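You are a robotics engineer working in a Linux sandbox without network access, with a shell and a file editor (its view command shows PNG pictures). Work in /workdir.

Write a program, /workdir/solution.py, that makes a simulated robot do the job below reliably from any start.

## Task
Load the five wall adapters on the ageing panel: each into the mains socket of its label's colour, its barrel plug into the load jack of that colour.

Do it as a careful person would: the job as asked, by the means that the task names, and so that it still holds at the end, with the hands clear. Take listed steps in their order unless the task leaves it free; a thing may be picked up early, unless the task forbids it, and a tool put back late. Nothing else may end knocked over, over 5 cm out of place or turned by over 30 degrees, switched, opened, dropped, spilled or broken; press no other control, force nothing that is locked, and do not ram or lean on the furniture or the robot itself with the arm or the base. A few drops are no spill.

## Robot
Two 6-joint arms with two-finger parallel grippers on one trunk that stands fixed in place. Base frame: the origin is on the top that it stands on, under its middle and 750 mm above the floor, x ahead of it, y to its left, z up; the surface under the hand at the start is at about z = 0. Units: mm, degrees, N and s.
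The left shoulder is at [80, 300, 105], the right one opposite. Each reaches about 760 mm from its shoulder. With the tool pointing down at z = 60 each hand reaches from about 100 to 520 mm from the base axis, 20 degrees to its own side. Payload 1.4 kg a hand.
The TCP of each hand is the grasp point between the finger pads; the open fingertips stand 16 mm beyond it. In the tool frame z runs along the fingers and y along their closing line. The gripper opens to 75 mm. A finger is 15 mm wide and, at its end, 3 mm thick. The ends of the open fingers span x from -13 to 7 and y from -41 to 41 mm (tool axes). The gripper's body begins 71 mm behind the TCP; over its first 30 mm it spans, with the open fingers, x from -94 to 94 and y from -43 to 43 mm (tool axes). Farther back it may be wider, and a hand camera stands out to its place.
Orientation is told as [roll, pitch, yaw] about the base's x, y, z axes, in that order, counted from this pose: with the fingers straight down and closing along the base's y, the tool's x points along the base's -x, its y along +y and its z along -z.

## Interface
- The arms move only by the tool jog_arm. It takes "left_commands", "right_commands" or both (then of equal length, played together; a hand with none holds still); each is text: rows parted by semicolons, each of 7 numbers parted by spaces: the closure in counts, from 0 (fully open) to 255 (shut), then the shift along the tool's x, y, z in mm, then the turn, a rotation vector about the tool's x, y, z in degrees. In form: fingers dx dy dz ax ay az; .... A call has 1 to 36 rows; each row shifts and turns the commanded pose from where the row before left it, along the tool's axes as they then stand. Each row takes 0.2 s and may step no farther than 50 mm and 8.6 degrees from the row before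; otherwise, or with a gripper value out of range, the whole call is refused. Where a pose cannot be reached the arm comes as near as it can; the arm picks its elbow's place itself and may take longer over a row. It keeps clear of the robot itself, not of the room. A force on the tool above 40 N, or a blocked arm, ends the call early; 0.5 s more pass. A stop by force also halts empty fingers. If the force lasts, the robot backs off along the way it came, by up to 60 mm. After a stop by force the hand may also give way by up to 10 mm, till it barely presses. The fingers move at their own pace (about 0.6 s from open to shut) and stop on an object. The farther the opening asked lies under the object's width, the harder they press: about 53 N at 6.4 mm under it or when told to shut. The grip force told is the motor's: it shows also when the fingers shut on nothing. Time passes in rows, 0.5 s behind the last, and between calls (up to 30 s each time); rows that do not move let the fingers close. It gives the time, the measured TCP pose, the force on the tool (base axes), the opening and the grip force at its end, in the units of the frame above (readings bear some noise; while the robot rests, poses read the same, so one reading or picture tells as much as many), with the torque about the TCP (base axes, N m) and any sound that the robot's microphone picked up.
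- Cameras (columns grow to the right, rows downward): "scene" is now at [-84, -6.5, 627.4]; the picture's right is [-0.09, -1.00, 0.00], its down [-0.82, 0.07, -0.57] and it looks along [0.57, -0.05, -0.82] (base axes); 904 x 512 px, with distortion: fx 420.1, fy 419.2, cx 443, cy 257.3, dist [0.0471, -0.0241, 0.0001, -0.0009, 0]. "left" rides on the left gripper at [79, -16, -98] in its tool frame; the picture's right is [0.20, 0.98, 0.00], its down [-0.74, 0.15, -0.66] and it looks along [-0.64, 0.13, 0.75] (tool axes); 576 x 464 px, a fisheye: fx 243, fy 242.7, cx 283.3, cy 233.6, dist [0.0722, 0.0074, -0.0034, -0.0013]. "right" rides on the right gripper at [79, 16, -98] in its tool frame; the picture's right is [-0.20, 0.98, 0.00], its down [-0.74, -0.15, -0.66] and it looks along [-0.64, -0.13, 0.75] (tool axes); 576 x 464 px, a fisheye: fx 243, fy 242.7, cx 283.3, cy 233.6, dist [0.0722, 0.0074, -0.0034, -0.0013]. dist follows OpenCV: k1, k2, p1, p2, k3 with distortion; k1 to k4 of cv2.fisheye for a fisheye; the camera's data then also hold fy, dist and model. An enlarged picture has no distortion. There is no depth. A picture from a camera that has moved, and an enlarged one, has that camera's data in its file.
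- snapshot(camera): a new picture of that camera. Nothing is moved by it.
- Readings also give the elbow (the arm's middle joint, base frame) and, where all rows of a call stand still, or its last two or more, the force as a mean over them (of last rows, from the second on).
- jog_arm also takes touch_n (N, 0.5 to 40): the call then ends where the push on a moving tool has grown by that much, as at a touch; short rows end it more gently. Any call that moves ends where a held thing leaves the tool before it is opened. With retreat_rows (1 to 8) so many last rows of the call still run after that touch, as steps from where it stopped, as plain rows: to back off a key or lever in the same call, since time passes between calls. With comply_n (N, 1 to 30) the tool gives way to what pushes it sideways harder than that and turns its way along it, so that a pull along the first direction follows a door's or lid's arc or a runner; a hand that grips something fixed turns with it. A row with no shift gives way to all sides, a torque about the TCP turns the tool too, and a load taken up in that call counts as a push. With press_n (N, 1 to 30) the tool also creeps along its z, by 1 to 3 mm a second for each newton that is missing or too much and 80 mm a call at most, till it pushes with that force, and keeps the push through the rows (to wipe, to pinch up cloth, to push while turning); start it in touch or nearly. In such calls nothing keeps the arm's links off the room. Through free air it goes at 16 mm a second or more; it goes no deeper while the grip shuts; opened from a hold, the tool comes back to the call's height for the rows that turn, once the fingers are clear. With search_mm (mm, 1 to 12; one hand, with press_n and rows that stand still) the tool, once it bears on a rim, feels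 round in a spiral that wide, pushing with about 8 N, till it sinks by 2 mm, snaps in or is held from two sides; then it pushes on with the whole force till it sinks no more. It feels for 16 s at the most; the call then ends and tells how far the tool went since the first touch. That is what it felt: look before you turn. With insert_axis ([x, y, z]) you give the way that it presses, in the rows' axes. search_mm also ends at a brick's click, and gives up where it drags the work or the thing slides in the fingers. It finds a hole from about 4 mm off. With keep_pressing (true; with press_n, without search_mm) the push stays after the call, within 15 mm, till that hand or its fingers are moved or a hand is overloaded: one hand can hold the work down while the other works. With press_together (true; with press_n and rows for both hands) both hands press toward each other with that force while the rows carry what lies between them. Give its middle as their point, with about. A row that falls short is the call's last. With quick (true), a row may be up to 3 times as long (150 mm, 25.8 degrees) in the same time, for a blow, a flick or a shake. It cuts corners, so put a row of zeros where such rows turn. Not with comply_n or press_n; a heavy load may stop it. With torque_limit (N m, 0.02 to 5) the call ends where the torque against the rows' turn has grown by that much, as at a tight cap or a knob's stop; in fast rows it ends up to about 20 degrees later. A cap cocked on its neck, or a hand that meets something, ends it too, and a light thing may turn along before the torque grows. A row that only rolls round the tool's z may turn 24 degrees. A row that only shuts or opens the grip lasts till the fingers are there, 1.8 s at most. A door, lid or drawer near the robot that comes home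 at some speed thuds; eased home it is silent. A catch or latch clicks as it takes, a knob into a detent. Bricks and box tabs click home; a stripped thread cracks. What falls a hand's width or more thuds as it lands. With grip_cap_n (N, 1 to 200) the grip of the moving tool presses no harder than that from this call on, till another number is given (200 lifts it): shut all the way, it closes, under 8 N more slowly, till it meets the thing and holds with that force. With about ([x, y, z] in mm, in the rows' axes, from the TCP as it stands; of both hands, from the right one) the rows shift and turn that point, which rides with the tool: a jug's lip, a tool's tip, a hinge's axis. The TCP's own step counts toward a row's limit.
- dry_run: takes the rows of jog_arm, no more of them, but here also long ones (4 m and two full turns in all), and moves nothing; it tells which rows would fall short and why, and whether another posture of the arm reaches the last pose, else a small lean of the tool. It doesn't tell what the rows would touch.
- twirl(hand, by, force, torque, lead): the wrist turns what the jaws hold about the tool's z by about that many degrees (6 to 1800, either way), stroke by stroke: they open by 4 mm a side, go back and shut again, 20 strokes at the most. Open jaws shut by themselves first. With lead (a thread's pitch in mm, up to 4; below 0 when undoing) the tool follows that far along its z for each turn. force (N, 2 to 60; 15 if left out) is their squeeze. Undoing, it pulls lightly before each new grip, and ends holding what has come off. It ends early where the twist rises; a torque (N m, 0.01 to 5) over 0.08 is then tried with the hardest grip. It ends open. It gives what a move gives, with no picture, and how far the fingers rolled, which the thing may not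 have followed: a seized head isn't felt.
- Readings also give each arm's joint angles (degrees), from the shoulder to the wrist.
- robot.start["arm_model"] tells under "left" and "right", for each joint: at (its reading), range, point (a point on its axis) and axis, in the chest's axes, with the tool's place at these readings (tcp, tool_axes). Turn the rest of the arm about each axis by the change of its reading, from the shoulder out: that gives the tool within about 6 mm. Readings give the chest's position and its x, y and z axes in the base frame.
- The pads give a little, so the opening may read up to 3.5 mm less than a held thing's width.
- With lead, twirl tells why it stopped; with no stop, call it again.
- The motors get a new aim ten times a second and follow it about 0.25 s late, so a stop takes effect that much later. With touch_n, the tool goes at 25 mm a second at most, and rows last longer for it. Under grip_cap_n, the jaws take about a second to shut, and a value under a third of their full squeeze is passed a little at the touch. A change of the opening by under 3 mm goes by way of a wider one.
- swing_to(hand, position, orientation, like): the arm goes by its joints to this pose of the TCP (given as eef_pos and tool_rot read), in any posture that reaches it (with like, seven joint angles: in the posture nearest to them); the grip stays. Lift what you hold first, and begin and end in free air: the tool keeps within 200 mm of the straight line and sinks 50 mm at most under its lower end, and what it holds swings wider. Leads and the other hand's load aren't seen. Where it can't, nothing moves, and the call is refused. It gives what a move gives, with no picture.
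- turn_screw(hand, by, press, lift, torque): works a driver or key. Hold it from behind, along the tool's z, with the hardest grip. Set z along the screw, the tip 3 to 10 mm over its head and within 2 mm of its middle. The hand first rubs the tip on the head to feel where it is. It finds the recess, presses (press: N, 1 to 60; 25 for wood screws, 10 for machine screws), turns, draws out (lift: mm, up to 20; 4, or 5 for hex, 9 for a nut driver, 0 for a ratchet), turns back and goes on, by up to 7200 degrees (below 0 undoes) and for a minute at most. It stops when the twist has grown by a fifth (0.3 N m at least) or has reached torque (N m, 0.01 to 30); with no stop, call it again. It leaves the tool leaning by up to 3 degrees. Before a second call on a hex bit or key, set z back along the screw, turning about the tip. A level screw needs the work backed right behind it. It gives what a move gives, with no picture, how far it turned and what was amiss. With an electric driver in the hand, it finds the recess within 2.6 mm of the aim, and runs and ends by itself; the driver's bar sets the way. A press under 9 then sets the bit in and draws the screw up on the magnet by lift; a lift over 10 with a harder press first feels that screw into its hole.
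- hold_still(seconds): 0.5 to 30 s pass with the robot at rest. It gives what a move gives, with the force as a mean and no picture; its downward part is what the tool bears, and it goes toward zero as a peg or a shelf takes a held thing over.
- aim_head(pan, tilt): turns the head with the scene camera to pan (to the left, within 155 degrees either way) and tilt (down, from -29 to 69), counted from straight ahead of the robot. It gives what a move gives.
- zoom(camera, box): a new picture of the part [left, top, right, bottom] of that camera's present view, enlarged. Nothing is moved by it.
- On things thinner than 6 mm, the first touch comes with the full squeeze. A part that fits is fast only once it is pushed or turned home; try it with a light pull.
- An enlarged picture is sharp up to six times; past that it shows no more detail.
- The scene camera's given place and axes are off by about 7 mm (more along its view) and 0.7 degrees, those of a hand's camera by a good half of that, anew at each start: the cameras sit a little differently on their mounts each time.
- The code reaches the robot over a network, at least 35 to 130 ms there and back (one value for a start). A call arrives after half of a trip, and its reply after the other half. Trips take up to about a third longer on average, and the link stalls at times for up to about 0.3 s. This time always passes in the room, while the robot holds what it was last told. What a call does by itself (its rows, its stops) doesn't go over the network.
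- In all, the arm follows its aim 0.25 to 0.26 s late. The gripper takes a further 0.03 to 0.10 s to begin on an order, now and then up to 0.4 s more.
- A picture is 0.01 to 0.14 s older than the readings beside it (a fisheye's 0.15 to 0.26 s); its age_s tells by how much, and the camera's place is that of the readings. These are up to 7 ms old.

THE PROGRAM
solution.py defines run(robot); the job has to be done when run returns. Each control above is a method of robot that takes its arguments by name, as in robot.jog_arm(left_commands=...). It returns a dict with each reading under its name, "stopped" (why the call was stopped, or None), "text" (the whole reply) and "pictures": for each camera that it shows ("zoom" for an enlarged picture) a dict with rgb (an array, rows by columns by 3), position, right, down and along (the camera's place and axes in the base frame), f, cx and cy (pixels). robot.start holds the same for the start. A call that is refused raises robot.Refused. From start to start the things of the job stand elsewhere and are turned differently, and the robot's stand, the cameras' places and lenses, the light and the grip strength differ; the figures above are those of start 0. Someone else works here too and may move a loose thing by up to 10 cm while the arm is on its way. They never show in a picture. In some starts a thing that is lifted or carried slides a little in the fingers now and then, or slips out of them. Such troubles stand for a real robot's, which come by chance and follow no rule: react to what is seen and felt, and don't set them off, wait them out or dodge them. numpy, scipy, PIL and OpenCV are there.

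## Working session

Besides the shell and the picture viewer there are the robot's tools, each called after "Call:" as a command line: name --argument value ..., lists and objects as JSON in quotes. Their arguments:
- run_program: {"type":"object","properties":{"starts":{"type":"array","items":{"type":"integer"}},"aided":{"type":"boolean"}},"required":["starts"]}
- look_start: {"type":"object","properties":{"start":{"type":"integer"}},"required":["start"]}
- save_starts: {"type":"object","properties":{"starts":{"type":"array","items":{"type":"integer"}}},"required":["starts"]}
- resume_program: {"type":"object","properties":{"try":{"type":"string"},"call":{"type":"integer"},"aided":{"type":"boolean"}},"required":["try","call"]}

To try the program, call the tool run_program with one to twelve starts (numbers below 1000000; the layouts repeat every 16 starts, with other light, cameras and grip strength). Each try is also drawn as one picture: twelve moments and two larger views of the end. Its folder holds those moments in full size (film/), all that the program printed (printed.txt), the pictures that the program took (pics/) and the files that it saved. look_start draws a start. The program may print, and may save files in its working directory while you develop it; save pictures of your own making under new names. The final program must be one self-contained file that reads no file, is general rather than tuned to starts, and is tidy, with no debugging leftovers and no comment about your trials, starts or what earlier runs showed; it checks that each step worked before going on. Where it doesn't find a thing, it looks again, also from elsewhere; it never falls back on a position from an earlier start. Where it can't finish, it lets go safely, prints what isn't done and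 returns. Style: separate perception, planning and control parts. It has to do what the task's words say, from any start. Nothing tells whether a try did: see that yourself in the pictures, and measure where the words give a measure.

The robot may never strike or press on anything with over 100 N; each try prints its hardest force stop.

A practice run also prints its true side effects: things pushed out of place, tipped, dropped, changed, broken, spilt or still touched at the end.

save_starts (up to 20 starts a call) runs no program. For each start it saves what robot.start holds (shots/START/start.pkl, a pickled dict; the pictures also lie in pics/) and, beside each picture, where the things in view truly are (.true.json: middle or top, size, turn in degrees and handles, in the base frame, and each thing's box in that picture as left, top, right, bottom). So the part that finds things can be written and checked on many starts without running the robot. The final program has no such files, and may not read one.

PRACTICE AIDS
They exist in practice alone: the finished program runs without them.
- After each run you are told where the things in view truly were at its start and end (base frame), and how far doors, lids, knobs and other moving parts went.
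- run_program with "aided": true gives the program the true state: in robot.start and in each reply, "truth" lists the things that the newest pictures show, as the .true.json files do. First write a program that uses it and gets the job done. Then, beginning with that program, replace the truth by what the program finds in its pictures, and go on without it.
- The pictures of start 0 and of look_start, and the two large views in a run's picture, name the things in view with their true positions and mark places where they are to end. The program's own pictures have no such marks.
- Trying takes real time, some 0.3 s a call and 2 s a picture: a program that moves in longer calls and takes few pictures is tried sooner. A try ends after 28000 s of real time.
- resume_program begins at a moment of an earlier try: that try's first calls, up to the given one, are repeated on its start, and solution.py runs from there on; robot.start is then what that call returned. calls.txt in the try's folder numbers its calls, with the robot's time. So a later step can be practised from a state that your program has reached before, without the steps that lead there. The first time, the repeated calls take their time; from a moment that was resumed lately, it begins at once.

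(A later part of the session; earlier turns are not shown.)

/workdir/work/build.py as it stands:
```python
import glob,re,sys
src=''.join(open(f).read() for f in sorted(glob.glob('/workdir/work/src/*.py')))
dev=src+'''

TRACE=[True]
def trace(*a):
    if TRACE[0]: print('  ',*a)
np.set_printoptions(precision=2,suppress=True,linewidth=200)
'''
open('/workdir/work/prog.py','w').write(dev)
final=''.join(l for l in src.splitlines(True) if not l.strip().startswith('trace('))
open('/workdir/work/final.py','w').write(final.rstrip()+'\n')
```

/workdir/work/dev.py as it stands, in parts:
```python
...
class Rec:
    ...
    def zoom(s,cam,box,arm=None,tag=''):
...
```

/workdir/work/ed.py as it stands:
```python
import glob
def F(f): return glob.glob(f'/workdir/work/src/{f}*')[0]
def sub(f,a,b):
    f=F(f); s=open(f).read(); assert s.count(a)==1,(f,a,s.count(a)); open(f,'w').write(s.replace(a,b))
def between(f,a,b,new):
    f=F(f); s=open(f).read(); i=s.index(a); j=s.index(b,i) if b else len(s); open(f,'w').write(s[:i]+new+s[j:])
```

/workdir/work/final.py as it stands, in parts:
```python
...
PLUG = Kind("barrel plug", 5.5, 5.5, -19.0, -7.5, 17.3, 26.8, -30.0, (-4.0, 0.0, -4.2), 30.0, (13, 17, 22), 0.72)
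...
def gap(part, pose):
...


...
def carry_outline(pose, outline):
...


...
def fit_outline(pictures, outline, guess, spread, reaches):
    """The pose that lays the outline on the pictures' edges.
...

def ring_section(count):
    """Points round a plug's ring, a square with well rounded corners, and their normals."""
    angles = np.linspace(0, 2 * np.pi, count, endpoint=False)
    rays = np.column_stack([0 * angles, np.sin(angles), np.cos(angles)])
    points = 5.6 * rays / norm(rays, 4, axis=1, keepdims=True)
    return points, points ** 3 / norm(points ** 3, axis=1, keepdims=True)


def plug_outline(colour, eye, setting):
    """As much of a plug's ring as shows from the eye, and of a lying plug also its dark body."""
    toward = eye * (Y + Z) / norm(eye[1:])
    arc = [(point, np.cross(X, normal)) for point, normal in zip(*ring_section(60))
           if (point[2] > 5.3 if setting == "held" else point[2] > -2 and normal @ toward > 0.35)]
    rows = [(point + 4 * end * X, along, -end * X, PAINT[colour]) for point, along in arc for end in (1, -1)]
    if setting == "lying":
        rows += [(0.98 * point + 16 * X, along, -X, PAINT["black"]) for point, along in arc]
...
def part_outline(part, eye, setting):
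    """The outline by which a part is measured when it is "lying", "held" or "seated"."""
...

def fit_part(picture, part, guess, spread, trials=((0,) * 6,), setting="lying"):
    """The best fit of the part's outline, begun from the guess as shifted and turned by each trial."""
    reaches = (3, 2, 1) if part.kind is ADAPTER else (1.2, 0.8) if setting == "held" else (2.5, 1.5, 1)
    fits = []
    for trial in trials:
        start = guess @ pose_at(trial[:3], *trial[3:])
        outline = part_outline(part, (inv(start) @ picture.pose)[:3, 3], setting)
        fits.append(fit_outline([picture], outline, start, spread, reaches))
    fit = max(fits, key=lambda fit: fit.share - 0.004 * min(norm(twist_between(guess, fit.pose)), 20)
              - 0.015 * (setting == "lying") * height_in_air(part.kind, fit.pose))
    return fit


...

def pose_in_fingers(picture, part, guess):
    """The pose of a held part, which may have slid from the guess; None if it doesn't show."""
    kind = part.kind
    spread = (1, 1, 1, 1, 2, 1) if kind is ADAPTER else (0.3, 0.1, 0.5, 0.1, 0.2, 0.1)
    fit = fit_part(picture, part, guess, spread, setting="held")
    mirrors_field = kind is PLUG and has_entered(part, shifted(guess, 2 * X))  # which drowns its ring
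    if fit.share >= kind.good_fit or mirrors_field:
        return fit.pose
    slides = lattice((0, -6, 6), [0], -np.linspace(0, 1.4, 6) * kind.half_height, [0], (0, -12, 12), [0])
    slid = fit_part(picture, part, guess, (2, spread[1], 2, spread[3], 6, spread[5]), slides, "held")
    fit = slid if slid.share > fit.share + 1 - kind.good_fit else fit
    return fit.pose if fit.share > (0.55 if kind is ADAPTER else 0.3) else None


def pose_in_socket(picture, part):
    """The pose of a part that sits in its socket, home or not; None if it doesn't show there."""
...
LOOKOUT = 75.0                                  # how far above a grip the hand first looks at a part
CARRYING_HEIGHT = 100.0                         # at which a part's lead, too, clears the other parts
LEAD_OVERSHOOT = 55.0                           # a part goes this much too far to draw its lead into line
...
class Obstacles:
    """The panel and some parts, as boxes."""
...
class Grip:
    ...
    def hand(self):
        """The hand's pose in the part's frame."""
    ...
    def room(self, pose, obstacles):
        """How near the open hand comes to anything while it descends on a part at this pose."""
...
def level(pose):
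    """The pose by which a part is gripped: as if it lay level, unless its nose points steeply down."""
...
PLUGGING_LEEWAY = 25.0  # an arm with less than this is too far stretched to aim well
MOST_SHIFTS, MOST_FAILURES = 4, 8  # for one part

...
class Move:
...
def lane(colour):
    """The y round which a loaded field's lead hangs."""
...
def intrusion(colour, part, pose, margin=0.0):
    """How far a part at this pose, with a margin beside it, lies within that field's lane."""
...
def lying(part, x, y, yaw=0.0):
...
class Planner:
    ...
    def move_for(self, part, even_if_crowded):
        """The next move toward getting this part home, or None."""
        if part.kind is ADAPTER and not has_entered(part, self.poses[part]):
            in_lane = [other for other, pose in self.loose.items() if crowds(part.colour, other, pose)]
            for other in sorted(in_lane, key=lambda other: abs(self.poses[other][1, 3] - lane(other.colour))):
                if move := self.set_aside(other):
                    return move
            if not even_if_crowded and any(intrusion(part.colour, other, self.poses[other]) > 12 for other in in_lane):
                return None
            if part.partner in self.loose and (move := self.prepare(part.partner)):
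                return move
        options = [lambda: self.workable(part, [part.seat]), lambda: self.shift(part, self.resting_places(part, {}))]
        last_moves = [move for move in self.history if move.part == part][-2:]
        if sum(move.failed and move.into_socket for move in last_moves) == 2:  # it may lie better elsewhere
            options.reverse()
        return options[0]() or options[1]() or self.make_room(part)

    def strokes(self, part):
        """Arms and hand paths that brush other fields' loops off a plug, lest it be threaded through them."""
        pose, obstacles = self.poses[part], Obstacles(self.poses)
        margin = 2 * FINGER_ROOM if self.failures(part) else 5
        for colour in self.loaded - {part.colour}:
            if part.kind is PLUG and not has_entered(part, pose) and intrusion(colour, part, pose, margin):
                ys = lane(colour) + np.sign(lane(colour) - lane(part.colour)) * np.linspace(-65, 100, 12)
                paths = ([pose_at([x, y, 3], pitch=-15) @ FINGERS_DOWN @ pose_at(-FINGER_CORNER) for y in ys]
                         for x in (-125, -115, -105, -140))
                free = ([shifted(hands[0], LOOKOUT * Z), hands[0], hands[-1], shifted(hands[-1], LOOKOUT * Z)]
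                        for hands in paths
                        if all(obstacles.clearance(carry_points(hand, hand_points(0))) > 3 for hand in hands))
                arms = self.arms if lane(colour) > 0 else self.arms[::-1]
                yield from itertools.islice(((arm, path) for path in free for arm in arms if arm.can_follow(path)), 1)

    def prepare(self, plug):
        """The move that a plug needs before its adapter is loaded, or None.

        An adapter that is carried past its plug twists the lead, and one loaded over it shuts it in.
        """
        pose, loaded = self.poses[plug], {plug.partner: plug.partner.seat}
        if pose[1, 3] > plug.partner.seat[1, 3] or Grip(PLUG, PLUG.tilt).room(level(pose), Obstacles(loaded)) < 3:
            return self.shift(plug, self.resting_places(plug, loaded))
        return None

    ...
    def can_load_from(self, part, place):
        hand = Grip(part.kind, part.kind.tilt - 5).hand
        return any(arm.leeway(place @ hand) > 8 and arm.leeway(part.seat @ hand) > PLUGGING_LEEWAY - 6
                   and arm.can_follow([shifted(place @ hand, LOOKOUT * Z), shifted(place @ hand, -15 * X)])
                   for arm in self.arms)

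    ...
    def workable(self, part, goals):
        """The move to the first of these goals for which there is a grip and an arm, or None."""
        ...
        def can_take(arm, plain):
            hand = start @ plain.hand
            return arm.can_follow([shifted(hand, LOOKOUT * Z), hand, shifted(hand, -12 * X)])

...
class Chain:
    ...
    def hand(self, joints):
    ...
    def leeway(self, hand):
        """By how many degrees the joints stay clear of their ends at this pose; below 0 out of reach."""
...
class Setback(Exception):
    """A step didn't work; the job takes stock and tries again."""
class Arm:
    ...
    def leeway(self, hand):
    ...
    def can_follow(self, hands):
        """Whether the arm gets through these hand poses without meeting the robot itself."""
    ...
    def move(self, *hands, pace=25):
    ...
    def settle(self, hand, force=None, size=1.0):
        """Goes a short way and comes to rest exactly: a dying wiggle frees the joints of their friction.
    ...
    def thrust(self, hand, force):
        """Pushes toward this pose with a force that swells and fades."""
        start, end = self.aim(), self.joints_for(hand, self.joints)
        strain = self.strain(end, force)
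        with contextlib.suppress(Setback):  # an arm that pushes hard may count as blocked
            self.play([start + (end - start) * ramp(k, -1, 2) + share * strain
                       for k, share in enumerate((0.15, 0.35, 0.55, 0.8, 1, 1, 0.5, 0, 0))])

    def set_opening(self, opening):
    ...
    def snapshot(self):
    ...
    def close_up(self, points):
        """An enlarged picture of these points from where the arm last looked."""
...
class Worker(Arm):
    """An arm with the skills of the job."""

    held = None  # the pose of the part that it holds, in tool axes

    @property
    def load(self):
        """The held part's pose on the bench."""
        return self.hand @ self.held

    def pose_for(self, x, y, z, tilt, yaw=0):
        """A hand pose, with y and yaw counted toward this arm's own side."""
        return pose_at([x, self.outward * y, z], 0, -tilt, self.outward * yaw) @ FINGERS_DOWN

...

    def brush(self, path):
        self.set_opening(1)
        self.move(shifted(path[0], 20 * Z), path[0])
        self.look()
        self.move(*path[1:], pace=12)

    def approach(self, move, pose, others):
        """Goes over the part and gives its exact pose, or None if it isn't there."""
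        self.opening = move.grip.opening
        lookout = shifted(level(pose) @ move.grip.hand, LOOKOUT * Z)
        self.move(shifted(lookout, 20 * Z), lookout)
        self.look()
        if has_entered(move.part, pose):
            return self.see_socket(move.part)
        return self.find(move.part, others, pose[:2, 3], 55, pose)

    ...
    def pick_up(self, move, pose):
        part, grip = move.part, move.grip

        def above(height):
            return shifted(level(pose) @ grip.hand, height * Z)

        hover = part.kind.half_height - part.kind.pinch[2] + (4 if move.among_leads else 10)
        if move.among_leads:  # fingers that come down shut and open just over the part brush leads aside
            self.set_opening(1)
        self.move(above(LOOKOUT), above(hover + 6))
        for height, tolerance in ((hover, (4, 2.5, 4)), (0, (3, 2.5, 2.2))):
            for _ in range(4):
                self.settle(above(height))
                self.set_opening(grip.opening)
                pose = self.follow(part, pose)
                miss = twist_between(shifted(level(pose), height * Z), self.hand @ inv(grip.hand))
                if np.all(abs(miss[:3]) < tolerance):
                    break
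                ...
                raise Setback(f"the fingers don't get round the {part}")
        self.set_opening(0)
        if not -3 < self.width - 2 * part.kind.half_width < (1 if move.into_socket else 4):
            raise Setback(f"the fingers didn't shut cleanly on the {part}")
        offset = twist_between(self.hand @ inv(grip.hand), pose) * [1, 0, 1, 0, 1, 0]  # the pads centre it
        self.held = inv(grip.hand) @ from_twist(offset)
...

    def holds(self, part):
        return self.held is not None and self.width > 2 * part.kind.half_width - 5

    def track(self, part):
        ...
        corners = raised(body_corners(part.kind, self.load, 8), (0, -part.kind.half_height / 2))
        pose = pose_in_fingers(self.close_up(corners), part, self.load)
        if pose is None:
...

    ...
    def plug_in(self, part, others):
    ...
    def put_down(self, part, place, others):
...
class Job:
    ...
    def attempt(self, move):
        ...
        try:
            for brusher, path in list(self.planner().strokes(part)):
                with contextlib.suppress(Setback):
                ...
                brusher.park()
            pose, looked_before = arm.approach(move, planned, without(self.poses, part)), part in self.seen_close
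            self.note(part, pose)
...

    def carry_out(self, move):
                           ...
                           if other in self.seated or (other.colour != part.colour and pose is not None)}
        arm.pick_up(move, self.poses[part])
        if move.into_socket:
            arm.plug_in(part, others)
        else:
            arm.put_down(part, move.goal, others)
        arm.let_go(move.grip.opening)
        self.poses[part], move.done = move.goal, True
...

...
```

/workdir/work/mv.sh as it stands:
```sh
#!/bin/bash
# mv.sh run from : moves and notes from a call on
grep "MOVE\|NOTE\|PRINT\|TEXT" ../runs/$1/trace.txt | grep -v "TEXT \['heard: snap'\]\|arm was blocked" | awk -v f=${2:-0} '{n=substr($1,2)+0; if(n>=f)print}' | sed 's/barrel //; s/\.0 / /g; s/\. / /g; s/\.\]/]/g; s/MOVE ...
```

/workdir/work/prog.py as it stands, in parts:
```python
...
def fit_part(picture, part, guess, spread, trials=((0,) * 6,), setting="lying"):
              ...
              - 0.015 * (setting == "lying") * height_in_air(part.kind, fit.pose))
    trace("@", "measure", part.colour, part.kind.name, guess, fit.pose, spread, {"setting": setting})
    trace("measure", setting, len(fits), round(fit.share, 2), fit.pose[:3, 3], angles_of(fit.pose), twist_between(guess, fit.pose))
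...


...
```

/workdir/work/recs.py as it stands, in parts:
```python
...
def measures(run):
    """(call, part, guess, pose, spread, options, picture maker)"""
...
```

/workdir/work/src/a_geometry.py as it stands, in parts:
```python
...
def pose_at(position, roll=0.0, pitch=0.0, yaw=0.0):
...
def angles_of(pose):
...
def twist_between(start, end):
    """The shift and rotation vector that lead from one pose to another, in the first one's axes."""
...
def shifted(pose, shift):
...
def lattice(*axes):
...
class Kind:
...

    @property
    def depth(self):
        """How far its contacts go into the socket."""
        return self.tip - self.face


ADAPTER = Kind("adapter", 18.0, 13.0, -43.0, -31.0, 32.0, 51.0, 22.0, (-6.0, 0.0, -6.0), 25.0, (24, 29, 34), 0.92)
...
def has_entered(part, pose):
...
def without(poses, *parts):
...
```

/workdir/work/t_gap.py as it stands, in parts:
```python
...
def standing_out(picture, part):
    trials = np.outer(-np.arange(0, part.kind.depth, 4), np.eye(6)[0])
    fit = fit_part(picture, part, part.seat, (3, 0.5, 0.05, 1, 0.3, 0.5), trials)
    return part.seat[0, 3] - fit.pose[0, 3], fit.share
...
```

Call:
save_starts --starts '[115,116,117,119,120,121,122,123,124,125,126,127,128,129,130,131,132,133,135,136]'

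```text
shots/115: start.pkl, pics/000_scene.true.json, pics/000_right.true.json, pics/000_left.true.json
shots/116: start.pkl, pics/000_scene.true.json, pics/000_right.true.json, pics/000_left.true.json
shots/117: start.pkl, pics/000_scene.true.json, pics/000_right.true.json, pics/000_left.true.json
shots/119: start.pkl, pics/000_scene.true.json, pics/000_right.true.json, pics/000_left.true.json
shots/120: start.pkl, pics/000_scene.true.json, pics/000_right.true.json, pics/000_left.true.json
shots/121: start.pkl, pics/000_scene.true.json, pics/000_right.true.json, pics/000_left.true.json
shots/122: start.pkl, pics/000_scene.true.json, pics/000_right.true.json, pics/000_left.true.json
shots/123: start.pkl, pics/000_scene.true.json, pics/000_right.true.json, pics/000_left.true.json
shots/124: start.pkl, pics/000_scene.true.json, pics/000_right.true.json, pics/000_left.true.json
shots/125: start.pkl, pics/000_scene.true.json, pics/000_right.true.json, pics/000_left.true.json
shots/126: start.pkl, pics/000_scene.true.json, pics/000_right.true.json, pics/000_left.true.json
shots/127: start.pkl, pics/000_scene.true.json, pics/000_right.true.json, pics/000_left.true.json
shots/128: start.pkl, pics/000_scene.true.json, pics/000_right.true.json, pics/000_left.true.json
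shots/129: start.pkl, pics/000_scene.true.json, pics/000_right.true.json, pics/000_left.true.json
shots/130: start.pkl, pics/000_scene.true.json, pics/000_right.true.json, pics/000_left.true.json
shots/131: start.pkl, pics/000_scene.true.json, pics/000_right.true.json, pics/000_left.true.json
shots/132: start.pkl, pics/000_scene.true.json, pics/000_right.true.json, pics/000_left.true.json
shots/133: start.pkl, pics/000_scene.true.json, pics/000_right.true.json, pics/000_left.true.json
shots/135: start.pkl, pics/000_scene.true.json, pics/000_right.true.json, pics/000_left.true.json
shots/136: start.pkl, pics/000_scene.true.json, pics/000_right.true.json, pics/000_left.true.json
```

Call:
save_starts --starts '[137,138,139,140,141,142,143,144,145,146,147,148,149,151,152,153,154,155,156,157]'

```text
shots/137: start.pkl, pics/000_scene.true.json, pics/000_right.true.json, pics/000_left.true.json
shots/138: start.pkl, pics/000_scene.true.json, pics/000_right.true.json, pics/000_left.true.json
shots/139: start.pkl, pics/000_scene.true.json, pics/000_right.true.json, pics/000_left.true.json
shots/140: start.pkl, pics/000_scene.true.json, pics/000_right.true.json, pics/000_left.true.json
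shots/141: start.pkl, pics/000_scene.true.json, pics/000_right.true.json, pics/000_left.true.json
shots/142: start.pkl, pics/000_scene.true.json, pics/000_right.true.json, pics/000_left.true.json
shots/143: start.pkl, pics/000_scene.true.json, pics/000_right.true.json, pics/000_left.true.json
shots/144: start.pkl, pics/000_scene.true.json, pics/000_right.true.json, pics/000_left.true.json
shots/145: start.pkl, pics/000_scene.true.json, pics/000_right.true.json, pics/000_left.true.json
shots/146: start.pkl, pics/000_scene.true.json, pics/000_right.true.json, pics/000_left.true.json
shots/147: start.pkl, pics/000_scene.true.json, pics/000_right.true.json, pics/000_left.true.json
shots/148: start.pkl, pics/000_scene.true.json, pics/000_right.true.json, pics/000_left.true.json
shots/149: start.pkl, pics/000_scene.true.json, pics/000_right.true.json, pics/000_left.true.json
shots/151: start.pkl, pics/000_scene.true.json, pics/000_right.true.json, pics/000_left.true.json
shots/152: start.pkl, pics/000_scene.true.json, pics/000_right.true.json, pics/000_left.true.json
shots/153: start.pkl, pics/000_scene.true.json, pics/000_right.true.json, pics/000_left.true.json
shots/154: start.pkl, pics/000_scene.true.json, pics/000_right.true.json, pics/000_left.true.json
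shots/155: start.pkl, pics/000_scene.true.json, pics/000_right.true.json, pics/000_left.true.json
shots/156: start.pkl, pics/000_scene.true.json, pics/000_right.true.json, pics/000_left.true.json
shots/157: start.pkl, pics/000_scene.true.json, pics/000_right.true.json, pics/000_left.true.json
```

Call:
save_starts --starts '[158,159,160,161,162,163,164,165,166,167,168,169,170,171,172,173,174,175,176,177]'

```text
shots/158: start.pkl, pics/000_scene.true.json, pics/000_right.true.json, pics/000_left.true.json
shots/159: start.pkl, pics/000_scene.true.json, pics/000_right.true.json, pics/000_left.true.json
shots/160: start.pkl, pics/000_scene.true.json, pics/000_right.true.json, pics/000_left.true.json
shots/161: start.pkl, pics/000_scene.true.json, pics/000_right.true.json, pics/000_left.true.json
shots/162: start.pkl, pics/000_scene.true.json, pics/000_right.true.json, pics/000_left.true.json
shots/163: start.pkl, pics/000_scene.true.json, pics/000_right.true.json, pics/000_left.true.json
shots/164: start.pkl, pics/000_scene.true.json, pics/000_right.true.json, pics/000_left.true.json
shots/165: start.pkl, pics/000_scene.true.json, pics/000_right.true.json, pics/000_left.true.json
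shots/166: start.pkl, pics/000_scene.true.json, pics/000_right.true.json, pics/000_left.true.json
shots/167: start.pkl, pics/000_scene.true.json, pics/000_right.true.json, pics/000_left.true.json
shots/168: start.pkl, pics/000_scene.true.json, pics/000_right.true.json, pics/000_left.true.json
shots/169: start.pkl, pics/000_scene.true.json, pics/000_right.true.json, pics/000_left.true.json
shots/170: start.pkl, pics/000_scene.true.json, pics/000_right.true.json, pics/000_left.true.json
shots/171: start.pkl, pics/000_scene.true.json, pics/000_right.true.json, pics/000_left.true.json
shots/172: start.pkl, pics/000_scene.true.json, pics/000_right.true.json, pics/000_left.true.json
shots/173: start.pkl, pics/000_scene.true.json, pics/000_right.true.json, pics/000_left.true.json
shots/174: start.pkl, pics/000_scene.true.json, pics/000_right.true.json, pics/000_left.true.json
shots/175: start.pkl, pics/000_scene.true.json, pics/000_right.true.json, pics/000_left.true.json
shots/176: start.pkl, pics/000_scene.true.json, pics/000_right.true.json, pics/000_left.true.json
shots/177: start.pkl, pics/000_scene.true.json, pics/000_right.true.json, pics/000_left.true.json
```

```bash
cd /workdir/work; cat > t_exp.py <<'E'
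import cv2,mont,glob,numpy as np,pickle,sys
V=[]
for d in sorted(glob.glob('../shots/*'),key=lambda d:int(d.split('/')[-1])):
    s=pickle.load(open(d+'/start.pkl','rb'))
    o=[]
    for c in('scene','left','right'):
        im=s['pictures'][c]['rgb']; m=im.max(-1)>20
        o.append(np.median(im[m]))
    V.append([int(d.split('/')[-1])]+o)
V=np.array(V).astype(int); print(len(V))
for k in(1,2,3):
    o=np.argsort(V[:,k]); print([tuple(V[i,[0,k]].tolist()) for i in o[:4]],[tuple(V[i,[0,k]].tolist()) for i in o[-8:]])
E
python3 t_exp.py
```

```text
96
[(165, 85), (3, 86), (153, 86), (113, 87)] [(6, 120), (102, 123), (111, 125), (117, 126), (139, 127), (145, 129), (124, 130), (114, 137)]
[(86, 84), (165, 84), (15, 88), (123, 91)] [(137, 128), (172, 131), (102, 133), (116, 133), (145, 139), (154, 140), (144, 141), (124, 141)]
[(168, 68), (138, 72), (3, 74), (86, 75)] [(157, 118), (135, 119), (119, 121), (174, 122), (145, 125), (100, 130), (137, 130), (70, 253)]
```

```bash
cd /workdir/work; N=60 ./mv.sh 023_start75 0
```

```text
[40] blue plug right [-90 -294] -16 -> [-135 -380] 0 grip 30 0 8 0 0 
[70] yellow adapter left [-131 264] 32 -> [-135 360] 0 grip 25 0 8 0 0 
[99] yellow plug left [-91 218] 32 -> [-135 300] 0 grip 30 0 8 0 0 
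[127] red adapter left [-129 147] -16 -> [-32 250] 0 grip 25 0 8 0 0 
[175] red plug left [-133 91] -52 -> [-17 198] 0 grip 30 0 8 0 0 
[217] blue adapter right [-83 -235] -16 -> [-135 -320] 0 grip 25 0 8 0 0 
[232] TEXT ['stopped in row 8 (right hand): the held thing left the tool; the commanded pose is now the measur
[232]  right arm was held up: stopped in row 8 (right hand): the held thing left the tool; the commanded pose 
[242] blue adapter right [-88 -315] -2 -> [-135 -320] 0 grip 20 0 8 0 0 
[271] white plug right [-89 -30] -6 -> [-120 -258] -20 grip 30 0 8 0 0 
[299] white adapter right [-95 18] 16 -> [-32 -206] 0 grip 25 0 8 0 0 
[350] white plug right [-130 -254] 10 -> [-17 -258] 0 grip 30 0 8 0 0 *
[397] yellow plug left [-121 297] 32 -> [-120 84] -20 grip 30 0 8 0 0 
[428] yellow adapter left [-138 352] 8 -> [-32 136] 0 grip 25 0 8 0 0 
[479] yellow plug left [-126 96] -70 -> [-17 84] 0 grip 30 0 8 0 0 *
[522] green adapter left [-132 -117] 26 -> [-32 22] 0 grip 25 0 8 0 0 
[523] TEXT ['left hand out of reach, approached as far as the arm can: row 19 (row 19: joint 4 at its end (1 i
[523]  left arm was held up: out of reach.
[524] TEXT ['left hand out of reach, approached as far as the arm can: row 1 (row 1: joint 4 at its end (1 is 
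[531] green adapter left [-132 -117] 26 -> [-32 22] 0 grip 25 0 8 0 0 
[532] TEXT ['left hand out of reach, approached as far as the arm can: row 18 (row 18: joint 4 at its end (1 i
[532]  left arm was held up: out of reach.
[533] TEXT ['left hand out of reach, approached as far as the arm can: row 1 (row 1: joint 4 at its end (1 is 
[541] green adapter right [-132 -117] 26 -> [-100 -20] 0 grip 30 10 4 0 0 
[569] green adapter left [-107 -25] 0 -> [-32 22] 0 grip 30 10 4 0 0 
[619] green plug right [-95 -161] 42 -> [-17 -30] 0 grip 30 0 8 0 0 *
[671] blue adapter right [-128 -290] -66 -> [-32 -92] 0 grip 20 0 8 0 0 *
[727] blue plug left [-160 -234] -112 -> [-120 -144] -20 grip 30 0 8 0 0 *
[728] brush [-123 -167 20] [-123 -332 20]
[734]  left hand is caught on something.
[743] blue plug left [-161 -232] -120 -> [-120 -144] -20 grip 30 -3 8 0 0 *
[744] brush [-123 -167 20] [-123 -332 20]
[784] blue plug right [-125 -155] -2 -> [-17 -144] 0 grip 30 -3 8 0 0 *
[785] brush [-138 -167 20] [-138 -332 20]
[806]  fingers didn't shut cleanly on the blue plug.
[814] blue plug right [-123 -153] 0 -> [-17 -144] 0 grip 25 0 4 0 0 *
[815] brush [-123 -167 20] [-123 -332 20]
[834]  fingers didn't shut cleanly on the blue plug.
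[843] blue plug right [-125 -152] 0 -> [-100 -144] -20 grip 35 8 8 0 0 *
[844] brush [-123 -167 20] [-123 -332 20]
[879] blue plug right [-102 -150] 6 -> [-17 -144] 0 grip 35 -3 8 0 0 *
[880] brush [-123 -167 20] [-123 -332 20]
[899]  fingers didn't shut cleanly on the blue plug.
[907] blue plug right [-102 -151] 8 -> [-17 -144] 0 grip 30 0 4 0 0 *
[908] brush [-123 -167 20] [-123 -332 20]
[927]  fingers didn't shut cleanly on the blue plug.
[936] blue plug right [-102 -153] 6 -> [-120 -144] -20 grip 25 8 8 0 0 *
[937] brush [-123 -167 20] [-123 -332 20]
[972] blue plug right [-123 -154] -4 -> [-17 -144] 0 grip 25 -3 8 0 0 *
[973] brush [-123 -167 20] [-123 -332 20]
[992]  fingers didn't shut cleanly on the blue plug.
[1000] blue plug right [-122 -155] -4 -> [-17 -144] 0 grip 35 0 4 0 0 *
[1001] brush [-138 -167 20] [-138 -332 20]
[1020]  fingers didn't shut cleanly on the blue plug.
[1028] blue plug right [-124 -155] -4 -> [-17 -144] 0 grip 30 -3 8 0 0 *
[1029] brush [-138 -167 20] [-138 -332 20]
[1048]  fingers didn't shut cleanly on the blue plug.
[1054] search blue plug [-123 -154]
[1060] found (([-121, -152, 5]), ([-42, -0 , -2]))
[1061] PRINT Not plugged in: blue plug.
```

```bash
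cd /workdir/work; grep "width" ../runs/023_start75/trace.txt | tail -12 | tr '\n' ' '; grep -c . ../runs/023_start75/trace.txt; awk '{n=substr($1,2)+0; if(n>=795&&n<=806)print}' ../runs/023_start75/trace.txt | grep "measure\|miss" | cut -c1-150; python3 shows.py 3 300 23.75:t727@-200,t784@-200,t1054@-200,796,804,1047
```

```text
[633] width 10.1 [688] width 35.5 [768] width 10.4 [806] width 13.7 [834] width 13.7 [863] width 14.2 [899] width 14.0 [927] width 13.2 [956] width 13.9 [992] width 14.0 [1020] width 13.9 [1048] width 13.9 1054
[799] measure lying 1 0.98 [-125.52 -152.88 7.76] [-42.77 -0.15 -0.23] [0.14 0.81 -0.18 0.1 -0.51 -0.36]
[799] miss [1.81 0.28 3.04 0.47 -0.45 -0.05]
[802] measure lying 1 0.96 [-125.85 -152.9 7.52] [-43.18 -0.36 -0.31] [-0.33 0.15 -0.19 -0.41 -0.1 -0.2 ]
[802] miss [1.67 0.23 3.01 0.2 -0.52 0. ]
[805] measure lying 1 0.93 [-125.67 -153.46 7.76] [-43.17 -0.27 -0.5 ] [0.18 -0.58 -0.21 0. 0.2 -0.08]
[805] miss [-0.72 0.21 -0.89 0.02 0.31 0.22]
```

View /workdir/work/a.png

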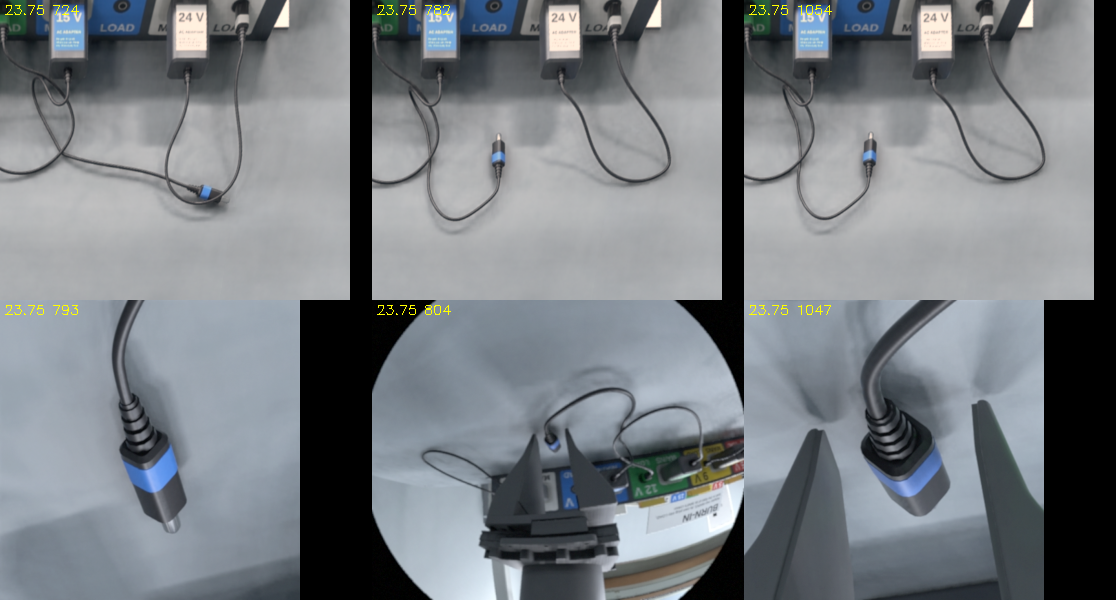

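```bash
cd /workdir/work; python3 - <<'E'
from lib import *
for run,a,b in(('023_start75',733,737),('023_start59',744,756),('023_start59',0,0)):
    L=load(run)
    for n in range(a,b):
        name,kw,r=L[n]
        if 'left_eef_pos' in r and name!='snapshot' and name!='zoom':
            print(n,name,len(kw.get('left_commands','').split(';')),r['left_eef_pos'],r['left_tool_rot'],r['left_joint angles'],r['left_ft_force'],r['left_width'],r['stopped'])
print(L[0][2]['arm_model']['left']['range'])
E
N=14 ./mv.sh 023_start59 690; awk '{n=substr($1,2)+0; if(n>=738&&n<=755)print}' ../runs/023_start59/trace.txt | grep "sag\|miss\|look\|width\|measure" | cut -c1-120;  awk '{n=substr($1,2)+0; if(n>=748&&n<=770)print}' ../runs/023_start75/trace.txt | grep "sag\|look" | cut -c1-120
```

```text
733 jog_arm 1 [314.0, 371.3, 216.7] [-0.4, -13.0, 0.4] [-15.6, -0.4, 0.0, 82.8, 85.1, 86.2, -14.9] [0.6, -0.5, -0.1] 44.3 None
734 jog_arm 25 [278.9, -170.4, 99.3] [-2.2, -29.4, -110.1] [61.0, 51.7, 0.0, 36.6, 73.2, 66.7, -45.8] [0.9, -2.4, 1.6] 27.2 None
735 jog_arm 2 [280.9, -170.2, 103.5] [-1.8, -29.6, -110.0] [60.8, 51.9, 0.0, 35.3, 73.8, 66.7, -45.8] [-0.8, 0.0, 0.2] 27.2 None
736 jog_arm 7 [273.7, -157.7, 142.3] [-1.1, -30.2, -110.5] [60.8, 49.4, 0.0, 30.8, 80.0, 66.7, -45.9] [2.2, -2.5, 0.3] 27.2 None
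744 jog_arm 13 [285.1, -187.7, 34.4] [-3.5, -35.6, -120.5] [59.0, 57.6, 0.0, 41.7, 65.4, 57.3, -58.2] [1.5, -1.8, 0.2] 0.0 None
745 jog_arm 3 [284.8, -187.2, 33.3] [-3.7, -35.6, -120.5] [59.0, 57.5, 0.0, 42.1, 65.2, 57.3, -58.2] [3.3, -3.4, 0.5] 26.8 None
748 jog_arm 13 [282.0, -188.2, 25.2] [-4.1, -35.8, -120.1] [59.2, 57.3, 0.0, 44.4, 63.0, 57.0, -57.7] [-2.2, 2.8, -0.6] 26.8 None
751 jog_arm 13 [281.9, -187.4, 23.3] [-4.3, -35.7, -119.9] [59.2, 57.2, 0.0, 44.9, 62.7, 57.0, -57.6] [-0.7, 2.0, -0.2] 26.8 None
754 jog_arm 3 [304.3, -203.5, 33.2] [4.5, -36.6, -124.9] [58.7, 56.6, 0.0, 44.5, 57.5, 59.2, -58.7] [1.9, -1.6, 0.7] 10.2 stopped in row 3 (left hand): the force on the tool passed its limit at 40 N (the readings are from after the stop); the commanded pose is now the measured one
755 jog_arm 3 [300.5, -199.3, 31.9] [3.0, -36.0, -124.0] [58.8, 56.7, 0.0, 44.4, 58.9, 59.2, -58.8] [-2.4, 3.7, -0.9] 26.9 None
[[-148.0, 173.0], [-88.0, 118.0], [0.0, 0.0], [2.0, 175.0], [-88.0, 88.0], [2.0, 178.0], [-118.0, 118.0]]
[715] blue plug left [-160 -234] -114 -> [-120 -144] -20 grip 30 0 8 0 0 *
[716] brush [-123 -167 20] [-123 -332 20]
[725] elsewhere [-151 -248 6] [-0 -0 -121]
[732] blue plug left [-152 -249] -122 -> [-120 -144] -20 grip 35 0 8 0 0 *
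[733] brush [-123 -167 20] [-123 -332 20]
[754] TEXT ['stopped in row 3 (left hand): the force on the tool passed its limit at 40 N (the readings are fr
[754]  left arm was held up: stopped in row 3 (left hand): the force on the tool passed its limit at 40 N (the
[764] blue plug right [-129 -257] -114 -> [-120 -144] -20 grip 0 -3 8 180 0 *
[801] blue plug right [-119 -158] -12 -> [-17 -144] 0 grip 30 -3 8 0 0 *
[848] PRINT All five adapters and their plugs are home.
[741] measure lying 6 0.7 [-152.38 -250.21 5.86] [-0.7 -0.11 -122.73] [-0.19 -1.44 0.36 -0.7 -0.06 -6.73]
[741] measure lying 84 0.59 [-149.79 -243.76 11.82] [4.46 2.03 -119.83] [-7.11 -1.94 6.32 4.52 1.88 -3.9 ]
[744] sag [0.01 0.31 0.07 -0.09 -0.03 0.22]
[747] measure lying 1 0.73 [-152.3 -251.8 5.93] [0.77 -0.9 -122.36] [1.3 0.92 0.08 1.47 -0.79 0.37]
[747] miss [-1.97 2.32 -1.44 0.54 0.13 -0.28]
[748] sag [0.01 0.26 -0.36 0.3 -0.03 0.14]
[750] measure lying 1 0.76 [-152.17 -251.19 5.88] [1.24 -0.65 -122.31] [-0.58 -0.22 -0.04 0.47 0.25 0.05]
[750] miss [0.84 0.66 4.15 0.23 -0.09 -0.17]
[751] sag [0.01 0.29 -0.74 0.63 -0.03 0.08]
[753] measure lying 1 0.78 [-151.86 -251.53 5.93] [1.07 -0.85 -122.26] [0.12 0.45 0.03 -0.16 -0.2 0.05]
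[753] miss [0.03 -0.3 2.18 0.06 -0. -0.14]
[754] TEXT ['stopped in row 3 (left hand): the force on the tool passed its limit at 40 N (the readings are from after t
[754] PRINT Setback: the left arm was held up: stopped in row 3 (left hand): the force on the tool passed its limit at 4
[755] sag [-0.09 0.35 -0.12 0.2 -0.2 0.07]
[759] sag [-0.11 0.11 -0.16 0.21 -0.18 -0.05]
[762] sag [-0.1 0.03 -0.43 0.46 -0.09 -0.12]
[765] sag [-0.11 -0.08 -0.22 0.18 -0.1 -0.12]
```

```bash
cd /workdir/work; python3 shows.py 3 300 23.59:t732@-200,752,753,t764@-200,785,786; grep "fix" ../runs/023_start59/trace.txt | awk '{n=substr($1,2)+0; if(n>=720&&n<=800)printf "%s ",$0}'
```

```text
[723] fix 28 0.46 [735] fix 205 0.52 [739] fix 13 0.28 [746] fix 1 0.03 [749] fix 4 0.14 [752] fix 5 0.19 [766] fix 58 0.13 [773] fix 64 0.14 [776] fix 56 0.12 [779] fix 49 0.11 [782] fix 54 0.12 [790] fix 9 0.32 
```

View /workdir/work/a.png

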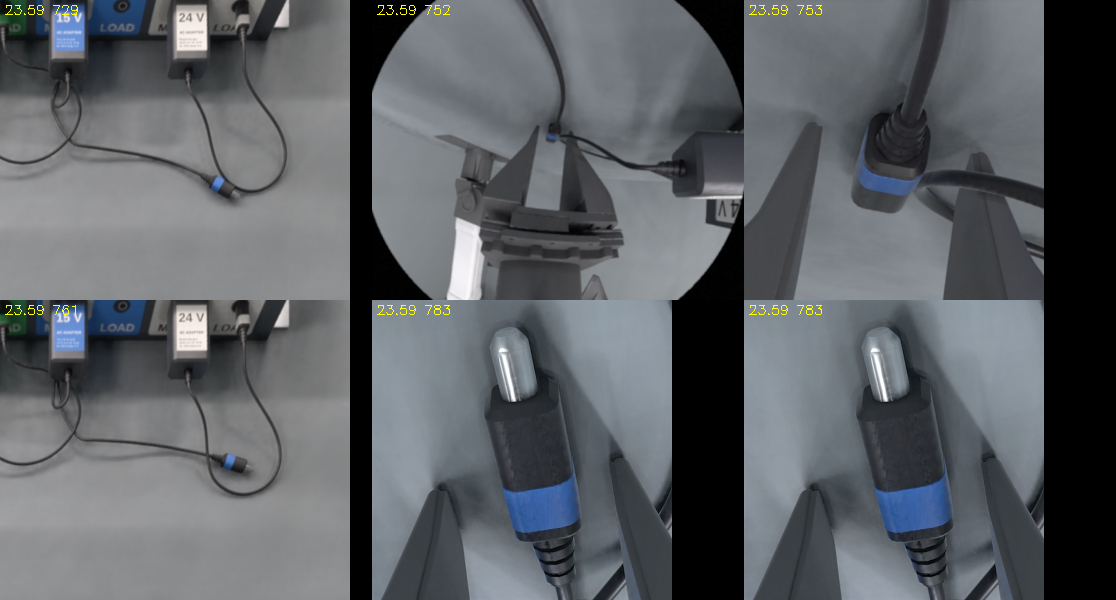

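```bash
cd /workdir/work; rm -rf src_v5; cp -r src src_v5; python3 - <<'E'
from ed import *
# plug on its edge
sub('c_','''def ring_section(count):
    """Points round a plug's ring, a square with well rounded corners, and their normals."""
    angles = np.linspace(0, 2 * np.pi, count, endpoint=False)
    rays = np.column_stack([0 * angles, np.sin(angles), np.cos(angles)])
    points = 5.6 * rays / norm(rays, 4, axis=1, keepdims=True)
    return points, points ** 3 / norm(points ** 3, axis=1, keepdims=True)


def plug_outline(colour, eye, setting):
    """As much of a plug's ring as shows from the eye, and of a lying plug also its dark body."""
    toward = eye * (Y + Z) / norm(eye[1:])
    arc = [(point, np.cross(X, normal)) for point, normal in zip(*ring_section(60))
           if (point[2] > 5.3 if setting == "held" else point[2] > -2 and normal @ toward > 0.35)]
''','''def ring_section(count):
    """Points round a plug's ring, a square with well rounded corners, and their normals."""
    angles = np.linspace(0, 2 * np.pi, count, endpoint=False)
    rays = np.column_stack([0 * angles, np.sin(angles), np.cos(angles)])
    points = 5.6 * rays / norm(rays, 4, axis=1, keepdims=True)
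    return points, points ** 3 / norm(points ** 3, axis=1, keepdims=True)


def plug_outline(colour, eye, setting):
    """As much of a plug's ring as shows from the eye, and of a lying plug also its dark body."""
    toward = eye * (Y + Z) / norm(eye[1:])
    arc = [(point, np.cross(X, normal)) for point, normal in zip(*ring_section(60))
           if (abs(point).max() > 5.3 and normal @ toward > 0.62 if setting == "held"
               else point[2] > -2 and normal @ toward > 0.35)]
''')
sub('c_','''def fit_part(picture, part, guess, spread, trials=((0,) * 6,), setting="lying"):
    """The best fit of the part's outline, begun from the guess as shifted and turned by each trial."""
''','''def fit_part(picture, part, guess, spread, trials=((0,) * 6,), setting="lying", roll=0.0):
    """The best fit of the part's outline, begun from the guess as shifted and turned by each trial.

    roll is a known turn of the part about its axis that is left out of its pose.
    """
    rolled = pose_at(0, roll)
''')
sub('c_','''        outline = part_outline(part, (inv(start) @ picture.pose)[:3, 3], setting)
        fits.append(fit_outline([picture], outline, start, spread, reaches))''','''        outline = part_outline(part, (inv(start @ rolled) @ picture.pose)[:3, 3], setting)
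        fits.append(fit_outline([picture], carry_outline(rolled, outline), start, spread, reaches))''')
sub('c_','{"setting": setting})','{"setting": setting, "roll": roll})')
sub('c_','def pose_in_fingers(picture, part, guess):','def pose_in_fingers(picture, part, guess, roll):')
sub('c_','fit = fit_part(picture, part, guess, spread, setting="held")','fit = fit_part(picture, part, guess, spread, setting="held", roll=roll)')
sub('c_','spread[5]), slides, "held")','spread[5]), slides, "held", roll)')
sub('c_','''    trials = np.outer(-np.arange(0, part.kind.depth, 4), np.eye(6)[0])
    fit = fit_part(picture, part, part.seat, (3, 0.5, 0.1, 2, 0.5, 0.5), trials, "seated")''','''    rolls = (0, -22, 22, 45) if part.kind is PLUG else (0,)
    trials = lattice(-np.arange(0, part.kind.depth, 4), [0], [0], rolls, [0], [0])
    fit = fit_part(picture, part, part.seat, (3, 0.5, 0.1, 2, 0.5, 0.5), trials, "seated")''')
sub('g_','''    held = None  # the pose of the part that it holds, in tool axes
''','''    held = None  # the pose of the part that it holds, in tool axes
    roll = 0.0   # of a plug that is held across its corners
''')
between('g_','''        self.set_opening(0)
        trace("width", self.width)''','''        offset = twist_between(self.hand @ inv(grip.hand), pose)''','''        self.shut_on(move, pose)

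    def shut_on(self, move, pose):
        part, grip, width = move.part, move.grip, 2 * move.part.kind.half_width
        self.set_opening(0)
        trace("width", self.width)
        on_edge = part.kind is PLUG and self.width > width + 0.5  # a twisted lead may keep it so
        self.roll = angles_of(pose)[0] if on_edge else 0.0
        width *= abs(pose_at(0, self.roll)[1, :3]).sum()
        if not -3 < self.width - width < (0.5 if move.into_socket else 4):
            raise Setback(f"the fingers didn't shut cleanly on the {part}")
''')
between('g_','    def brush(self, path):','    def approach(','')
sub('g_','''    def holds(self, part):''','''    def tow(self, move, pose):
        """Pinches a plug's lead against the bench and draws the plug along by it."""
        pinch = lying(move.part, *pose[:2, 3], angles_of(pose)[2]) @ move.grip.hand
        self.move(shifted(pinch, LOOKOUT * Z), shifted(pinch, 6 * Z))
        self.settle(pinch, force=-3 * Z)
        self.set_opening(0)
        trace("NOTE pinch", self.width, self.hand[:3, 3])
        self.move(shifted(self.hand, 4 * Z), shifted(move.goal @ move.grip.hand, 4 * Z), pace=8)
        trace("NOTE towed", self.width, self.hand[:3, 3])

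    def holds(self, part):''')
sub('g_','''        lookout = shifted(level(pose) @ move.grip.hand, LOOKOUT * Z)
        self.move(shifted(lookout, 20 * Z), lookout)''','''        hand = level(pose) @ move.grip.hand
        self.move(shifted(hand, TRAVEL_HEIGHT * Z), shifted(hand, LOOKOUT * Z))''')
sub('g_','''        with contextlib.suppress(Setback):
            self.move(shifted(self.hand, [-2, 0, 25]), shifted(self.hand, [-4, 0, 50]), pace=12)''','''        with contextlib.suppress(Setback):
            if self.hand[2, 3] < LOOKOUT:
                self.move(shifted(self.hand, [-2, 0, 25]), shifted(self.hand, [-4, 0, 50]), pace=12)''')
sub('e_','''CARRYING_HEIGHT = 100.0 ''','''TRAVEL_HEIGHT = 95.0                            # how far above a grip the hand arrives
CARRYING_HEIGHT = 100.0 ''')
sub('e_','''            return arm.can_follow([shifted(hand, LOOKOUT * Z), hand, shifted(hand, -12 * X)])''','''            return arm.can_follow([shifted(hand, (TRAVEL_HEIGHT + 5) * Z), hand, shifted(hand, -12 * X)])''')
sub('e_','arm.can_follow([shifted(place @ hand, LOOKOUT * Z),','arm.can_follow([shifted(place @ hand, TRAVEL_HEIGHT * Z),')
sub('e_','''    @property
    def oddness(self):''','''    @property
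    def by_lead(self):
        return self.slide < self.kind.tail

    @property
    def oddness(self):''')
between('e_','    def strokes(self, part):','    def prepare(self, plug):','''    def is_covered(self, part, pose, margin):
        """Whether another field's loop hangs over a part at this pose, or within the margin beside it."""
        return any(intrusion(colour, part, pose, margin) for colour in self.loaded - {part.colour})

    def tow(self, plug):
        """A move that draws a plug by its lead from under another field's loop into its own lane, or None."""
        pose, obstacles = self.poses[plug], Obstacles(without(self.poses, plug))
        tows = sum(move.part == plug and move.grip.by_lead for move in self.history)
        if tows >= MOST_TOWS or has_entered(plug, pose) or not self.is_covered(plug, pose, 10):
            return None
        yaw = angles_of(pose)[2]
        start = lying(plug, *pose[:2, 3], yaw)
        end_of_way = lying(plug, -180, lane(plug.colour) - 35 * start[1, 0], yaw / 2)
        for behind, finger_gap in itertools.product(range(50, 120, 10), (22, 14)):
            if not self.is_covered(plug, start @ pose_at(-behind * X), 10):
                goal = end_of_way @ pose_at(behind * X)
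                grips = [Grip(PLUG, 0, -behind, finger_gap, turn) for turn in (0, 180)]
                leeways = {(arm, grip): min(arm.leeway(start @ grip.hand), arm.leeway(goal @ grip.hand))
                           for arm in self.arms for grip in grips if grip.room(start, obstacles) > 4}
                for arm, grip in sorted(leeways, key=leeways.get, reverse=True):
                    way = [shifted(start, (TRAVEL_HEIGHT + 5) * Z), start, goal]
                    if leeways[arm, grip] > 5 and arm.can_follow([pose @ grip.hand for pose in way]):
                        return Move(plug, arm, grip, goal, among_leads=True)
        return None

''')
sub('e_','''        options = [lambda: self.workable(part, [part.seat]),''','''        if part.kind is PLUG and (move := self.tow(part)):
            return move
        options = [lambda: self.workable(part, [part.seat]),''')
sub('e_','MOST_SHIFTS, MOST_FAILURES = 4, 8  # for one part','MOST_SHIFTS, MOST_TOWS, MOST_FAILURES = 4, 3, 8  # for one part')
between('h_','            for brusher, path in','            pose, looked_before','')
sub('h_','''        arm.pick_up(move, self.poses[part])
        if move.into_socket:
            arm.plug_in(part, others)
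        else:
            arm.put_down(part, move.goal, others)
''','''        if move.grip.by_lead:
            arm.tow(move, self.poses[part])
        elif move.into_socket:
            arm.pick_up(move, self.poses[part])
            arm.plug_in(part, others)
        else:
            arm.pick_up(move, self.poses[part])
            arm.put_down(part, move.goal, others)
''')
E
python3 build.py; echo 0 > drops.txt; cat recs.py t_gap.py | head -50; grep -h "^\[[0-9]*\] width" ../runs/01[56]_*/trace.txt ../runs/023*/trace.txt | awk '{print $3}' | sort -n | uniq -c | tr '\n' ' ' | sed 's/  */ /g'
```

```text
from prog import *; from lib import *; import prog, mont, os
TRACE[0]=False
def measures(run):
    """(call, part, guess, pose, spread, options, picture maker)"""
    log=load(run); z=None
    for n,l in enumerate(log):
        for k in l[2].get('kept',[]):
            if k[0]=='zoom': z=(n,k)
            if k[0]=='measure':
                part=Part(k[1],ADAPTER if k[2]=='adapter' else PLUG)
                yield z[0],part,k[3],k[4],k[5],k[6],(lambda z=z:Picture(data(run,z[0],log),z[1][2]).seen_from(z[1][1]))
def draw(p,pose,sets,half=38,size=460):
    c=p.project(pose[:3,3]); s=p.focal[0]/norm(pose[:3,3]-p.pose[:3,3]); k=size/(2*half*s)
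    M=np.array([[k,0,size/2-k*c[0]],[0,k,size/2-k*c[1]]])
    im=cv2.warpAffine(bgr((np.maximum(p.rgb,0)/255)**.6*255),M,(size,size),flags=cv2.INTER_CUBIC)
    for pts,col in sets:
        for u in p.project(carry_points(pose,pts)): cv2.circle(im,tuple((M@np.r_[u,1]).round().astype(int)),1,col,-1)
    return im
def show(ims,lab,cols=4):
    if os.path.exists('a.png'): os.remove('a.png')
    mont.mont(ims,'a.png',cols,None,lab)
from t_sur import *
TRACE[0]=False
def standing_out(picture, part):
    trials = np.outer(-np.arange(0, part.kind.depth, 4), np.eye(6)[0])
    fit = fit_part(picture, part, part.seat, (3, 0.5, 0.05, 1, 0.3, 0.5), trials)
    return part.seat[0, 3] - fit.pose[0, 3], fit.share
for run in sys.argv[1:]:
    n,log,kept,truth=list(surveys(run))[-1]
    ps=[Picture(data(run,i,log),kept[2]).seen_from(kept[1]) for i in(n-2,n-1,n)]
    o=[]
    for q in PARTS:
        p=min(ps,key=lambda p:norm(p.project(q.seat[:3,3])-p.size/2))
        o.append('%.1f/%.2f'%standing_out(p,q))
    print(run,*o)
 6 9.4 14 9.5 26 9.6 33 9.7 56 9.8 34 9.9 22 10.0 15 10.1 1 10.2 1 10.3 1 10.4 2 13.2 2 13.7 3 13.9 2 14.0 1 14.2 2 34.9 4 35.0 24 35.1 31 35.2 38 35.3 27 35.4 23 35.5 5 35.6 1 35.8 
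```

```bash
cd /workdir/work; python3 - <<'E'
from ed import *
sub('g_','pose_in_fingers(self.close_up(corners), part, self.load)','pose_in_fingers(self.close_up(corners), part, self.load, self.roll)')
E
python3 build.py; python3 - <<'E'
from recs import *
D=[];S=[]
for run in('023_start17','023_start59'):
  for n,part,guess,pose,spread,opt,pic in measures(run):
    if part.kind is PLUG and opt['setting']=='held' and spread[0]<1:
        f=fit_part(pic(),part,guess,spread,setting='held'); D.append(twist_between(pose,f.pose)[:3])
    if part.kind is PLUG and opt['setting']=='seated' and spread[0]==3:
        f=pose_in_socket(pic(),part); S.append((part.colour[0],round(gap(part,pose),1),round(gap(part,f),1),round(angles_of(f)[0])))
print(len(D),abs(np.array(D)).max(0)); print(*[' '.join(map(str,s)) for s in S],sep=' | ')
E
cat > ../solution.py <<'E'
import numpy as np
def run(robot):
    def z(box,cam='right'):
        im=robot.zoom(camera=cam,box=box)['pictures']['zoom']['rgb']; full=robot.snapshot(camera=cam)['pictures'][cam]['rgb']
        print(cam,box,np.percentile(im,[5,50,95]),np.percentile(full[box[1]:box[3],box[0]:box[2]],[5,50,95]))
    for cam in('right','left'):
        for b in([230,30,330,130],[100,100,190,190],[230,370,320,460]): z(b,cam)
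    robot.hold_still(seconds=30); robot.hold_still(seconds=30)
    z([230,30,330,130])
E
```

```text
Traceback (most recent call last):
  File "<stdin>", line 8, in <module>
  File "/workdir/work/prog.py", line 138, in gap
    return part.seat[0, 3] - pose[0, 3]
                             ~~~~^^^^^^
TypeError: 'NoneType' object is not subscriptable
```

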